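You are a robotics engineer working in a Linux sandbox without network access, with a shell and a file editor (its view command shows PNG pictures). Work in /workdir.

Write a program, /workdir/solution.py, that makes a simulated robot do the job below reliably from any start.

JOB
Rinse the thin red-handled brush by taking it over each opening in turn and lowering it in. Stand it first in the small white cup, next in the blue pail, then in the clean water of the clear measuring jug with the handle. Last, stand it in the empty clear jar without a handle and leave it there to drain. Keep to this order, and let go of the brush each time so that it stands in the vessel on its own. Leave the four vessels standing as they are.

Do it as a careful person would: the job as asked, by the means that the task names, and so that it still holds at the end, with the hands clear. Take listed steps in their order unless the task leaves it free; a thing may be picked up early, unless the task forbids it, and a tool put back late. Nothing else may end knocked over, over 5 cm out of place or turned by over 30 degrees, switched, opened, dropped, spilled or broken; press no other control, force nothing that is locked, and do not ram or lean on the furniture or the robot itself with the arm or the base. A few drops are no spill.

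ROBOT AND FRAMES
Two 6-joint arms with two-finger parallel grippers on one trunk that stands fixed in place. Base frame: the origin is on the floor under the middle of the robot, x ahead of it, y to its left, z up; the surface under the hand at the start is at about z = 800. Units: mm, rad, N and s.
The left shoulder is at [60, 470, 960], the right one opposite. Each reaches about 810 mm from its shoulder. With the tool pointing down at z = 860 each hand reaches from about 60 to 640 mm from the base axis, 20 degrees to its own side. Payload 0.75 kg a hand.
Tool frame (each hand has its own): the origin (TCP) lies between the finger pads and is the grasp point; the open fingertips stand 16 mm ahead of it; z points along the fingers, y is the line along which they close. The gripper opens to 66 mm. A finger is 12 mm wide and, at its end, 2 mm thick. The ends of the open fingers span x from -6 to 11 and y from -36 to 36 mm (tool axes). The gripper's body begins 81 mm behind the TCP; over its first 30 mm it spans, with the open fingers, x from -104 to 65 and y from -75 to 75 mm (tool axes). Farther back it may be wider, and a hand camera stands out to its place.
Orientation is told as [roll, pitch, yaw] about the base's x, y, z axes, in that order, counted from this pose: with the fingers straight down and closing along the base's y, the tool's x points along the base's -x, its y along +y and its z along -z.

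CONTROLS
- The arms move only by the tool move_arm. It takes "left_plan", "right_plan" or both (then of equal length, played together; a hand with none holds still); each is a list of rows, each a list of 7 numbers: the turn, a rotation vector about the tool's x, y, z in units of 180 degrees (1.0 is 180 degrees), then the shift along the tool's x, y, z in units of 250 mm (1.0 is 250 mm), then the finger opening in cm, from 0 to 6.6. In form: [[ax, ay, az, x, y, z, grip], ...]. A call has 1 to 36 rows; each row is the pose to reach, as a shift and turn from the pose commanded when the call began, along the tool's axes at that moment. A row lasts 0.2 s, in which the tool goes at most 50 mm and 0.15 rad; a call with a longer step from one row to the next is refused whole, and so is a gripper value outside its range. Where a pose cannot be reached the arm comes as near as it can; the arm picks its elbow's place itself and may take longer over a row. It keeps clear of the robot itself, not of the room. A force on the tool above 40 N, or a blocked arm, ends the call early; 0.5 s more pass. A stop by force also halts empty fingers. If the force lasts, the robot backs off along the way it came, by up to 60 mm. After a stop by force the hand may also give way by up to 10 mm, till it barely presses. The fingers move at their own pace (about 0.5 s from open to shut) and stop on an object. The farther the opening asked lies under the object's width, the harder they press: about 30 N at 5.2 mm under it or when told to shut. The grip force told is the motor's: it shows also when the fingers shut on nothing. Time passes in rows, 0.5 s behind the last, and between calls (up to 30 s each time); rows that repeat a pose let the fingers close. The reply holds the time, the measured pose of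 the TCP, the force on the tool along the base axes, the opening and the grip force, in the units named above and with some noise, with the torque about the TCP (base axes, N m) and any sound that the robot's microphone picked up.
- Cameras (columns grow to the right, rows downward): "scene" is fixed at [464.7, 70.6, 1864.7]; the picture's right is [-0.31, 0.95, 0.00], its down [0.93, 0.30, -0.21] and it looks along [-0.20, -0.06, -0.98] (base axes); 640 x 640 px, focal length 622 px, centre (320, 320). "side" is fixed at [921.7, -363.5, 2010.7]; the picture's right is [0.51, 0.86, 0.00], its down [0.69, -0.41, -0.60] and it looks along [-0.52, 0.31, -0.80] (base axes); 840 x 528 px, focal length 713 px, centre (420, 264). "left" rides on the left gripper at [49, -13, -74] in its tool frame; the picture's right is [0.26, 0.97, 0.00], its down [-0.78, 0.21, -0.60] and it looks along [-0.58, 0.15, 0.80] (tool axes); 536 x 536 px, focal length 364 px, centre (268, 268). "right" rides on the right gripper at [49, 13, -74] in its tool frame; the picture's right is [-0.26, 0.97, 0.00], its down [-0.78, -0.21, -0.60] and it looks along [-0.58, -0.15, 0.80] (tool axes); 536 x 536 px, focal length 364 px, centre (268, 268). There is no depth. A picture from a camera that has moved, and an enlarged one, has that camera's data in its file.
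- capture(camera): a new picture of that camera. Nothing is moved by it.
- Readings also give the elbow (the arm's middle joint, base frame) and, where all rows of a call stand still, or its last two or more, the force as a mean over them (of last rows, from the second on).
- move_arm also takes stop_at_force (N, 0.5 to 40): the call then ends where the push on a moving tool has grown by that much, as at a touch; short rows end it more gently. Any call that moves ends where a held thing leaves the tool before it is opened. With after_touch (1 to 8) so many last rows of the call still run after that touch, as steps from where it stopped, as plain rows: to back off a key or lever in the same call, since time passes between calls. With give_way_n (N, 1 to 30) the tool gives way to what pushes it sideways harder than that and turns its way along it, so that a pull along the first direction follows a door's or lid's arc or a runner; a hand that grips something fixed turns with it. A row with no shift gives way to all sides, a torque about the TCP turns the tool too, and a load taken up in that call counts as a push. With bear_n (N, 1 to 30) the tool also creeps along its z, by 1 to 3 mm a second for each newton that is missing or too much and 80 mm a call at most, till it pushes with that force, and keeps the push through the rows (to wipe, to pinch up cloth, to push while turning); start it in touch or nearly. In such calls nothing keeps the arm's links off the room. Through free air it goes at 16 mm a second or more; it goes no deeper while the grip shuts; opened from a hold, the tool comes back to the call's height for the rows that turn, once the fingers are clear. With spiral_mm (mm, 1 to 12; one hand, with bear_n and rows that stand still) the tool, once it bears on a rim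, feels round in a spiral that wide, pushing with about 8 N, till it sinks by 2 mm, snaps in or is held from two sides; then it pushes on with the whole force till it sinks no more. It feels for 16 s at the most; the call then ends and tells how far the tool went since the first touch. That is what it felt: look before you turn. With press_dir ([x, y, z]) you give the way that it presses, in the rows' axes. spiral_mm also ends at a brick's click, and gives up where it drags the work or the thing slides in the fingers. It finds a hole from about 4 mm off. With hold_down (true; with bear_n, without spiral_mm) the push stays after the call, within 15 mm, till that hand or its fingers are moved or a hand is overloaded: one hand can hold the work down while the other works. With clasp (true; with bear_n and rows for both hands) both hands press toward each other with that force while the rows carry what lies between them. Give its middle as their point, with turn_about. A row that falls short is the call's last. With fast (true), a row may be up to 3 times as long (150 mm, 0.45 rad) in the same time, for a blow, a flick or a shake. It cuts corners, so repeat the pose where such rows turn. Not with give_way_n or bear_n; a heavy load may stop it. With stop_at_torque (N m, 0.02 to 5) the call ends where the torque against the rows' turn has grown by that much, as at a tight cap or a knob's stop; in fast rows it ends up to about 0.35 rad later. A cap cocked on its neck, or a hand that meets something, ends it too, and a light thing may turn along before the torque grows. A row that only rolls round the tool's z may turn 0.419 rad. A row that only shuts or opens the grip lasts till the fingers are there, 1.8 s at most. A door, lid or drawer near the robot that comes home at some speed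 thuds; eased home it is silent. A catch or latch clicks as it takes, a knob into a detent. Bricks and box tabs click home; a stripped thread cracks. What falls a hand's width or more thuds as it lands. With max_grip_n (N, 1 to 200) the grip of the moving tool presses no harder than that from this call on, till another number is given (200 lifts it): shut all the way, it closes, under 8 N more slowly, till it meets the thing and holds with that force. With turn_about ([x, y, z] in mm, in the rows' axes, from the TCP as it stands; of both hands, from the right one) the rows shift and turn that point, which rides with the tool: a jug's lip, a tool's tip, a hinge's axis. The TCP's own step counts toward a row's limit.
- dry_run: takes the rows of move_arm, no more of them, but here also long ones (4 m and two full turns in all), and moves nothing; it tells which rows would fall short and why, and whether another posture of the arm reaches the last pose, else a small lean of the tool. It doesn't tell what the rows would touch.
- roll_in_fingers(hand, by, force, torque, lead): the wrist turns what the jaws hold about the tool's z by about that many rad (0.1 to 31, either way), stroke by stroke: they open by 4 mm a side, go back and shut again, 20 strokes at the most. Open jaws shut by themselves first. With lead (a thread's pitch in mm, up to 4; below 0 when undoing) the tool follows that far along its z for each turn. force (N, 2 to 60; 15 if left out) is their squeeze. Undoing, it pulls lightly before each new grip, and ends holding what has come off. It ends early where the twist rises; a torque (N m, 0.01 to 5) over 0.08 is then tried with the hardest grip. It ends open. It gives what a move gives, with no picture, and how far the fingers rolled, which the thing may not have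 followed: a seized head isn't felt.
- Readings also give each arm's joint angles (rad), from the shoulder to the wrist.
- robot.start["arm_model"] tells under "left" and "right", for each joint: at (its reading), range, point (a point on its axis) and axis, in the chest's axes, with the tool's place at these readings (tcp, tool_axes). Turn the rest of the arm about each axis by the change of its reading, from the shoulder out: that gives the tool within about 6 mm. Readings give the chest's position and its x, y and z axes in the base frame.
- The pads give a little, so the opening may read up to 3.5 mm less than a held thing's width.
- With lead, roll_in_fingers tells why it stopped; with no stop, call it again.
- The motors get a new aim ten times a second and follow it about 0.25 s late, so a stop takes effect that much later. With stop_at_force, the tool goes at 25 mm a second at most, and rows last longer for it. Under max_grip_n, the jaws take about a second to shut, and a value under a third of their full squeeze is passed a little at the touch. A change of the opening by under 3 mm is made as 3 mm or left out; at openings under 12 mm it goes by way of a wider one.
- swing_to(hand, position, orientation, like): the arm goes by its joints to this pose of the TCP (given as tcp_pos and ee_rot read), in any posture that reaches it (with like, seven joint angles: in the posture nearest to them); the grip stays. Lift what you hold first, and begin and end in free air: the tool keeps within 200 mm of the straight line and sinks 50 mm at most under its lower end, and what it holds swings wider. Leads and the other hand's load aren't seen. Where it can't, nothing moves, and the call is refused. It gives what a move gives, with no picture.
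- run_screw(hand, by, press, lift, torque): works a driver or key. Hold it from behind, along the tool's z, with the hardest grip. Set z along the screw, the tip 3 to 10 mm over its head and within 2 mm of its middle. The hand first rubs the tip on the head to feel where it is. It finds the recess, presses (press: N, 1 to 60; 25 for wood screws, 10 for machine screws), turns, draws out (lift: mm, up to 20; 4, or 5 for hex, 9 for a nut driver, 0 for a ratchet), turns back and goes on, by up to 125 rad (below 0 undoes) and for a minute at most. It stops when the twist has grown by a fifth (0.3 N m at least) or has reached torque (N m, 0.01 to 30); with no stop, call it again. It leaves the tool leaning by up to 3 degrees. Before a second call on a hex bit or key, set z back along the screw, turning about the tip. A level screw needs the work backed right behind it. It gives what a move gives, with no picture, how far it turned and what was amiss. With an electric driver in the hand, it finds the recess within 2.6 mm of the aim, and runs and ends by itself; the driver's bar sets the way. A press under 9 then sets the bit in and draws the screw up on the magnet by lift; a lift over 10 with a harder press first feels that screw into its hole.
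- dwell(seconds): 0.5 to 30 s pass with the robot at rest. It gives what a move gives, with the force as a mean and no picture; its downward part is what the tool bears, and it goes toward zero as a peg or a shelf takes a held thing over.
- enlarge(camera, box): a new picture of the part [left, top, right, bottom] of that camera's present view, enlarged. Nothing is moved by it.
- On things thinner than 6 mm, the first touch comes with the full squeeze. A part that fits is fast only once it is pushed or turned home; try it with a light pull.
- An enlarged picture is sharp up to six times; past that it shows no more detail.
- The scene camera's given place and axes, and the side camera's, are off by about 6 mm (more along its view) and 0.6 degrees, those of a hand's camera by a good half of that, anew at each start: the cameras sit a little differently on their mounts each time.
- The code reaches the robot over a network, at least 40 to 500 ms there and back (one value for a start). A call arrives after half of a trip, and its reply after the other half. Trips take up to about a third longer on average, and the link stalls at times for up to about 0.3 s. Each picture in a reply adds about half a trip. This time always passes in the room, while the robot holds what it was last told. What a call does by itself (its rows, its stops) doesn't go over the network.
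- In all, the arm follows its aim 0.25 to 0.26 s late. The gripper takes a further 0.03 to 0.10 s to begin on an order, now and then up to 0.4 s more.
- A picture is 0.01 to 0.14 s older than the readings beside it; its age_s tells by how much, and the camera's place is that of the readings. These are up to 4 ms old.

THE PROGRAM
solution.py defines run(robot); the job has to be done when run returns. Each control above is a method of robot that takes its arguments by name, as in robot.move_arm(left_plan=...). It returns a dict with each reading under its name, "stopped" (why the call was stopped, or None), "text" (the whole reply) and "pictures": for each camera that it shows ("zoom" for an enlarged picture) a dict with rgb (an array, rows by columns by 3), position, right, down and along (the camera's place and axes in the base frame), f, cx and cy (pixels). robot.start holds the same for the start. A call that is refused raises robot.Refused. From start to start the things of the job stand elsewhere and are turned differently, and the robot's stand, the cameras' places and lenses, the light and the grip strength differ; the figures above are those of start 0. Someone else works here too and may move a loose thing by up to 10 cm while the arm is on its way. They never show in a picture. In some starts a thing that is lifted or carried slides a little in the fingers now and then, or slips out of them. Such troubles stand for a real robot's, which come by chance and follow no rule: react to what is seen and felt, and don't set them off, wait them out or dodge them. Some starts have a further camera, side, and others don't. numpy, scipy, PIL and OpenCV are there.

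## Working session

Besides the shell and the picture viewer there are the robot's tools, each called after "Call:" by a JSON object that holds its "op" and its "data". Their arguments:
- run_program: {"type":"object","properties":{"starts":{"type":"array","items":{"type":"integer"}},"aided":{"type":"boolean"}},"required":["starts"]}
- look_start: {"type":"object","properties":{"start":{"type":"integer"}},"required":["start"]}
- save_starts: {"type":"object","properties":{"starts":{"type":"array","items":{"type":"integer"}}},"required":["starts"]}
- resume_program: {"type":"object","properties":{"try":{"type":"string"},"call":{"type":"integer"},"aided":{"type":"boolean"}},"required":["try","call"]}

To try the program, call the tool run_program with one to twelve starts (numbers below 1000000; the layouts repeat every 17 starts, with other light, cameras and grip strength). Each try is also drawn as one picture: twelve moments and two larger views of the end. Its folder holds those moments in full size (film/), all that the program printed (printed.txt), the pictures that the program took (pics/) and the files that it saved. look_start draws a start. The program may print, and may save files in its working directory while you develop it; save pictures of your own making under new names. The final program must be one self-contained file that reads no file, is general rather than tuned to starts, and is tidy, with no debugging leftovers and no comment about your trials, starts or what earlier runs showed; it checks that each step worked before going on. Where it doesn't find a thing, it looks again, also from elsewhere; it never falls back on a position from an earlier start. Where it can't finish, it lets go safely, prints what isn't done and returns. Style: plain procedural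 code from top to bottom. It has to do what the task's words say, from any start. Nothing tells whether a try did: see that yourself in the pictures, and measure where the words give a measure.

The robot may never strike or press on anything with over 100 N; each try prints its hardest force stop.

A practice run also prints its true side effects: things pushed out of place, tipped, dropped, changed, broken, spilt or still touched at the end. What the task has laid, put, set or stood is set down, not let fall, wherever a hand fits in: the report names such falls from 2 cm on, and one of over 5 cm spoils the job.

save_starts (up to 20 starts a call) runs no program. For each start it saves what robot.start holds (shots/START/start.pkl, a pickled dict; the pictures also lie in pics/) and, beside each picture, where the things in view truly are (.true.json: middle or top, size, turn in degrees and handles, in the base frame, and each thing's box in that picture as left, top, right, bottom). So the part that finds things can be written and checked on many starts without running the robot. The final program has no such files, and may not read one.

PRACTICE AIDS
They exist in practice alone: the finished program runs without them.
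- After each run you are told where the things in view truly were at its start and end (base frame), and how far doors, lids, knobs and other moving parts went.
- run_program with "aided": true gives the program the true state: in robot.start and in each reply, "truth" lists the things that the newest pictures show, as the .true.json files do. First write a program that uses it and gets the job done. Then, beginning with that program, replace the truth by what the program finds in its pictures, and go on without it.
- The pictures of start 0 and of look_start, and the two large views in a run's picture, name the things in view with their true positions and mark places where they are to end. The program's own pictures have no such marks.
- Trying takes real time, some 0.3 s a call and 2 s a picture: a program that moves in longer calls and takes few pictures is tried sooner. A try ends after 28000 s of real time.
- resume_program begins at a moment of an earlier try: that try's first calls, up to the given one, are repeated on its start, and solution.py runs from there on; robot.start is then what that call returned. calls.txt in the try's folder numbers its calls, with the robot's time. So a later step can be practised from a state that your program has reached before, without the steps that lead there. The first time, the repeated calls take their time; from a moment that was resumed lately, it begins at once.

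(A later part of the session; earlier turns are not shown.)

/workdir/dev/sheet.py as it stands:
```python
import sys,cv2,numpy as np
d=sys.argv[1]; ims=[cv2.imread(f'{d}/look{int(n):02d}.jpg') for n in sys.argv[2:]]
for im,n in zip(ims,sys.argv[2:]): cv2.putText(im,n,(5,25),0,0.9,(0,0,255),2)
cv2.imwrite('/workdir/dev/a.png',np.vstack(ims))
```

```bash
cd /workdir; head -60 runs/010_start1013/log.txt | cut -c1-220; python dev/sheet.py runs/010_start1013 1 3 7 25
```

```text
  1   4.3 travel right True q [-0.4  0.1  1.3  0.6  2.  -1.8] err [-1.2 -0.5 -1.6] margin 225 
  3  10.0 travel left True q [ 0.4  0.1  1.3 -0.6  2.   1.8] err [ 0.2 -0.2 -2.1] margin 233 
  8  12.4 LOOK 1 False t8.6 sup [[56, 222, 139, 93], [38, 133, 120, 75], [35, 161, 112, 68]] brush [44, 15, 8] others [-22, 58] strain 7
            right fix [  2.2 -10.    9.1   3.7  -0.6   1.2]
            left fix [ 0.7  4.9  2.8 -2.4 -1.6 -2.2]
            tip [ 350.1 -169.2  804.7] lean 90 in None ERR butt [ 0.4 -0.3 -0.3] tip [-1.4 -0.3 -0.3] gauge [ 1.5 -3.9] truetip [-120.  -65.    5.]
  8  12.4 survey True t11.5
  8  12.4 plan_pick cup: right station 114 angle 80 roll 180 t2.1
  9  34.3 travel left True q [-0.2 -0.   1.3 -0.5  1.7  1.2] err [ 3.6 -0.4 -5. ] margin 164 
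 13  35.4 LOOK 2 True t2.7 sup [[56, 221, 133, 90], [36, 134, 119, 76], [34, 129, 62, 49]] brush [45, 17, 27] others [88, -3, 75] strain 4
            left fix [ 1.3 -2.5 -2.5  0.2  1.4  0. ]
            tip [ 349.8 -169.4  804.7] lean 90 in None ERR butt [ 0.4 -0.7 -0.3] tip [-1.5 -0.7 -0.3] gauge [ 1.3 -3.7] truetip [-120.  -65.    5.]
 16  46.8 travel right True q [0.5 0.1 2.1 0.1 0.9 2. ] err [ 1.4 -0.4  1.6] margin 2 
 20  47.9 LOOK 3 True t2.6 sup [[86, 120, 0, 0], [13, 0, 0, 0], [42, 110, 1, 32]] brush [26, -3, 41] others [30, 26, 64] strain 6
            right fix [-0.6  0.6  5.1 -0.9 -0.4  2.4]
            tip [ 350.5 -169.9  804.7] lean 90 in None ERR butt [ 0.7 -0.6 -0.3] tip [-0.4 -0.6 -0.3] gauge [ 0.9 -4.2] truetip [-120.  -65.    5.]
 21  53.2 slide_to True err [ 0.3 -0.1  0.2] 0.4 deg F [3. 1. 7.] 
 25  54.2 LOOK 4 True t2.8 sup [[88, 123, 0, 0], [2, 0, 0, 0], [34, 104, 1, 32]] brush [15, 0, 35] others [38, 29, 51] strain 2
            right fix [ 0.4 -0.2  0.1 -0.1 -0.1  0.1]
            tip [ 351.  -169.9  804.6] lean 90 in None ERR butt [ 0.8 -0.4 -0.3] tip [-0.1 -0.4 -0.4] gauge [ 1.  -4.4] truetip [-120.  -65.    5.]
 26  58.9 slide_to True err [-0.2 -3.   4. ] 0.3 deg F [-6. -8. 17.] 
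 27  60.3 slide_to True err [ 0.6 -3.1  6.7] 0.3 deg F [ -7. -10.  27.] 
 28  61.9 slide_to True err [-1.6 -0.2 -0.5] 0.6 deg F [-0.  0. -8.] 
 28  61.9 feel_down ends [-1.  -3.3 16.2] 
 29  62.8 set_fingers right True 8.9 F [10.  5. -0.] 
 30  64.6 slide_to True err [ 1.  -0.  -1.2] 0.3 deg F [  0.  -1. -10.] 
 31  67.4 slide_to True err [-0.9 -0.2 -1.4] 0.4 deg F [ -1.   1. -10.] 
 35  68.5 LOOK 5 True t2.1 sup [[87, 104, 0, 0], [8, 0, 0, 0], [48, 79, 0, 0]] brush [-9, 44, 1] others [40] strain 3
            right fix [-0.8  0.  -0.1 -0.2  0.5 -0.2] held [-108.7    0.6   -2.6] 81 tipshift [ 2.3 -0.6 -1.8] w 8.9
            tip [ 349.2 -198.5  915.7] lean 91 in None ERR butt [13.  -4.4 -3. ] tip [-8.9 -3.3  0.7] gauge [ 1.2 -4.6] truetip [-113.   -90.6  115. ]
 35  68.5 plan_stance cup: [300.   6. 195.] 
 36  74.6 travel right True q [ 0.7  0.1  1.9 -1.1  1.3  2. ] err [1.3 0.3 0.3] margin 1 
 40  75.6 LOOK 6 True t2.3 sup [[55, 52, 0, 0], [0, 0, 0, 0], [42, 116, 0, 0]] brush [30, 34, 7] others [49] strain 3
            right fix [-3.5 -0.8  0.5 -0.2  0.1 -1. ] held [-108.8    0.8   -1.1] 82 tipshift [ 0.3  0.1 -1. ] w 8.9
            tip [ 436.6 -343.4  910.5] lean 28 in None ERR butt [ 1.4 10.7 11.6] tip [-0.   7.7 10.5] gauge [ 2.3 -5.7] truetip [-3.7 -7.4 99.9]
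 41  79.7 slide_to True err [-0.3  1.9 -0.5] 0.1 deg F [ 2. -0.  6.] 
 42  82.9 slide_to True err [-0.1  1.2  0.3] 0.5 deg F [2. 1. 6.] 
 46  83.9 LOOK 7 True t2.2 sup [[49, 60, 0, 0], [8, 0, 0, 0], [43, 123, 0, 0]] brush [25, 35, 15] others [65] strain 2
            right fix [-0.9  0.2 -0.4  0.2 -0.5 -0.4] held [-108.7    0.7   -1.1] 82 tipshift [0.  0.1 0.1] w 8.9
            tip [ 433.9 -332.8  827.3] lean 28 in None ERR butt [ 1.3 10.6  7.8] tip [-1.2 11.8  9. ] gauge [ 2.3 -5.4] truetip [-5.2 -1.2 18.3]
 47  88.5 slide_to True err [ 2.7 -1.1  9.2] 1.4 deg F [-3. -5. 14.] 
 51  89.5 LOOK 8 True t2.4 sup [[46, 60, 0, 0], [13, 0, 0, 0], [26, 132, 0, 0]] brush [24, 28, 20] others [65] strain 3 MOVED cup [ 2.  -7.4]
            right fix [-0.5  0.2 -0.8  0.1 -0.1 -0.1] held [-109.1    0.6    4.4] 85 tipshift [ 0.9  0.2 -5.8] w 8.9
            tip [ 433.3 -329.1  812.4] lean 30 in cup ERR butt [ 0.2 17.1  6.5] tip [-2.1 16.7  6.9] gauge [ 2.4 -9.8] truetip [-6.9  5.   5.5]
 52  93.6 slide_to True err [2.5 0.5 3.9] 0.8 deg F [ 2.  2. 10.] 
 56  94.8 LOOK 9 True t2.5 sup [[43, 60, 0, 0], [11, 0, 0, 0], [24, 136, 0, 0]] brush [26, 24, 19] others [41] strain 3
            right fix [-0.5 -0.  -1.   0.1  0.  -0.1] held [-111.2    0.4   15.4] 91 tipshift [ -1.3   0.1 -11. ] w 8.9
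            tip [ 432.  -332.2  811.8] lean 33 in cup ERR butt [-1.5 18.   9.1] tip [-2.2  9.6  4.4] gauge [ 2.6 -7. ] truetip [-8.5  9.2  7.4]
 57  99.2 slide_to True err [1.4 0.2 3.4] 0.9 deg F [-0. -2.  8.] 
 61 100.3 LOOK 10 False t1.7 sup [[38, 58, 0, 0], [10, 0, 0, 0], [23, 136, 0, 0]] brush [29, 13, 9] others [27] strain 2
            right fix [-0.4 -0.5 -0.9  0.2  0.1 -0.1] held [-121.9    0.2   29.8] 97 tipshift [-12.4  -0.2  -8.6] w 8.9
            tip [ 434.4 -338.8  819.1] lean 33 in None ERR butt [-0.3 13.2 17.7] tip [ 2.1  2.  10.1] gauge [ 2.8 -6.4] truetip [-9.5 10.6  9. ]
 62 105.7 slide_to True err [-2.7  1.  -2.5] 0.4 deg F [  1.  -0. -10.] 
 62 105.7 plan_stance cup: [315.   6. 180.] 
 63 108.1 travel right True q [ 0.7  0.3  1.9 -1.3  1.4  2.1] err [1.3 1.8 1.9] margin 2 
 67 109.2 LOOK 11 False t2.3 sup [[50, 62, 0, 0], [0, 0, 0, 0], [42, 111, 0, 0]] brush [32, 29, 21] others [57] strain 4
            right fix [ 0.2 -0.9 -1.9  0.8 -0.1 -0.4] held [-108.    -0.3   40.8] 103 tipshift [10.3  0.3 -9.4] w 8.9
            tip [ 434.9 -340.1  902.4] lean 34 in None ERR butt [-0.8  7.6  2.7] tip [-3.7  8.9  4.7] gauge [ 2.7 -5.2] truetip [-2.   1.3 97.7]
 67 109.2 plan_stance cup: [330.   6. 180.] 
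 68 114.4 travel right True q [ 0.7  0.2  2.1 -1.6  1.2  2.2] err [-1.1  1.1  2.8] margin 2 
```

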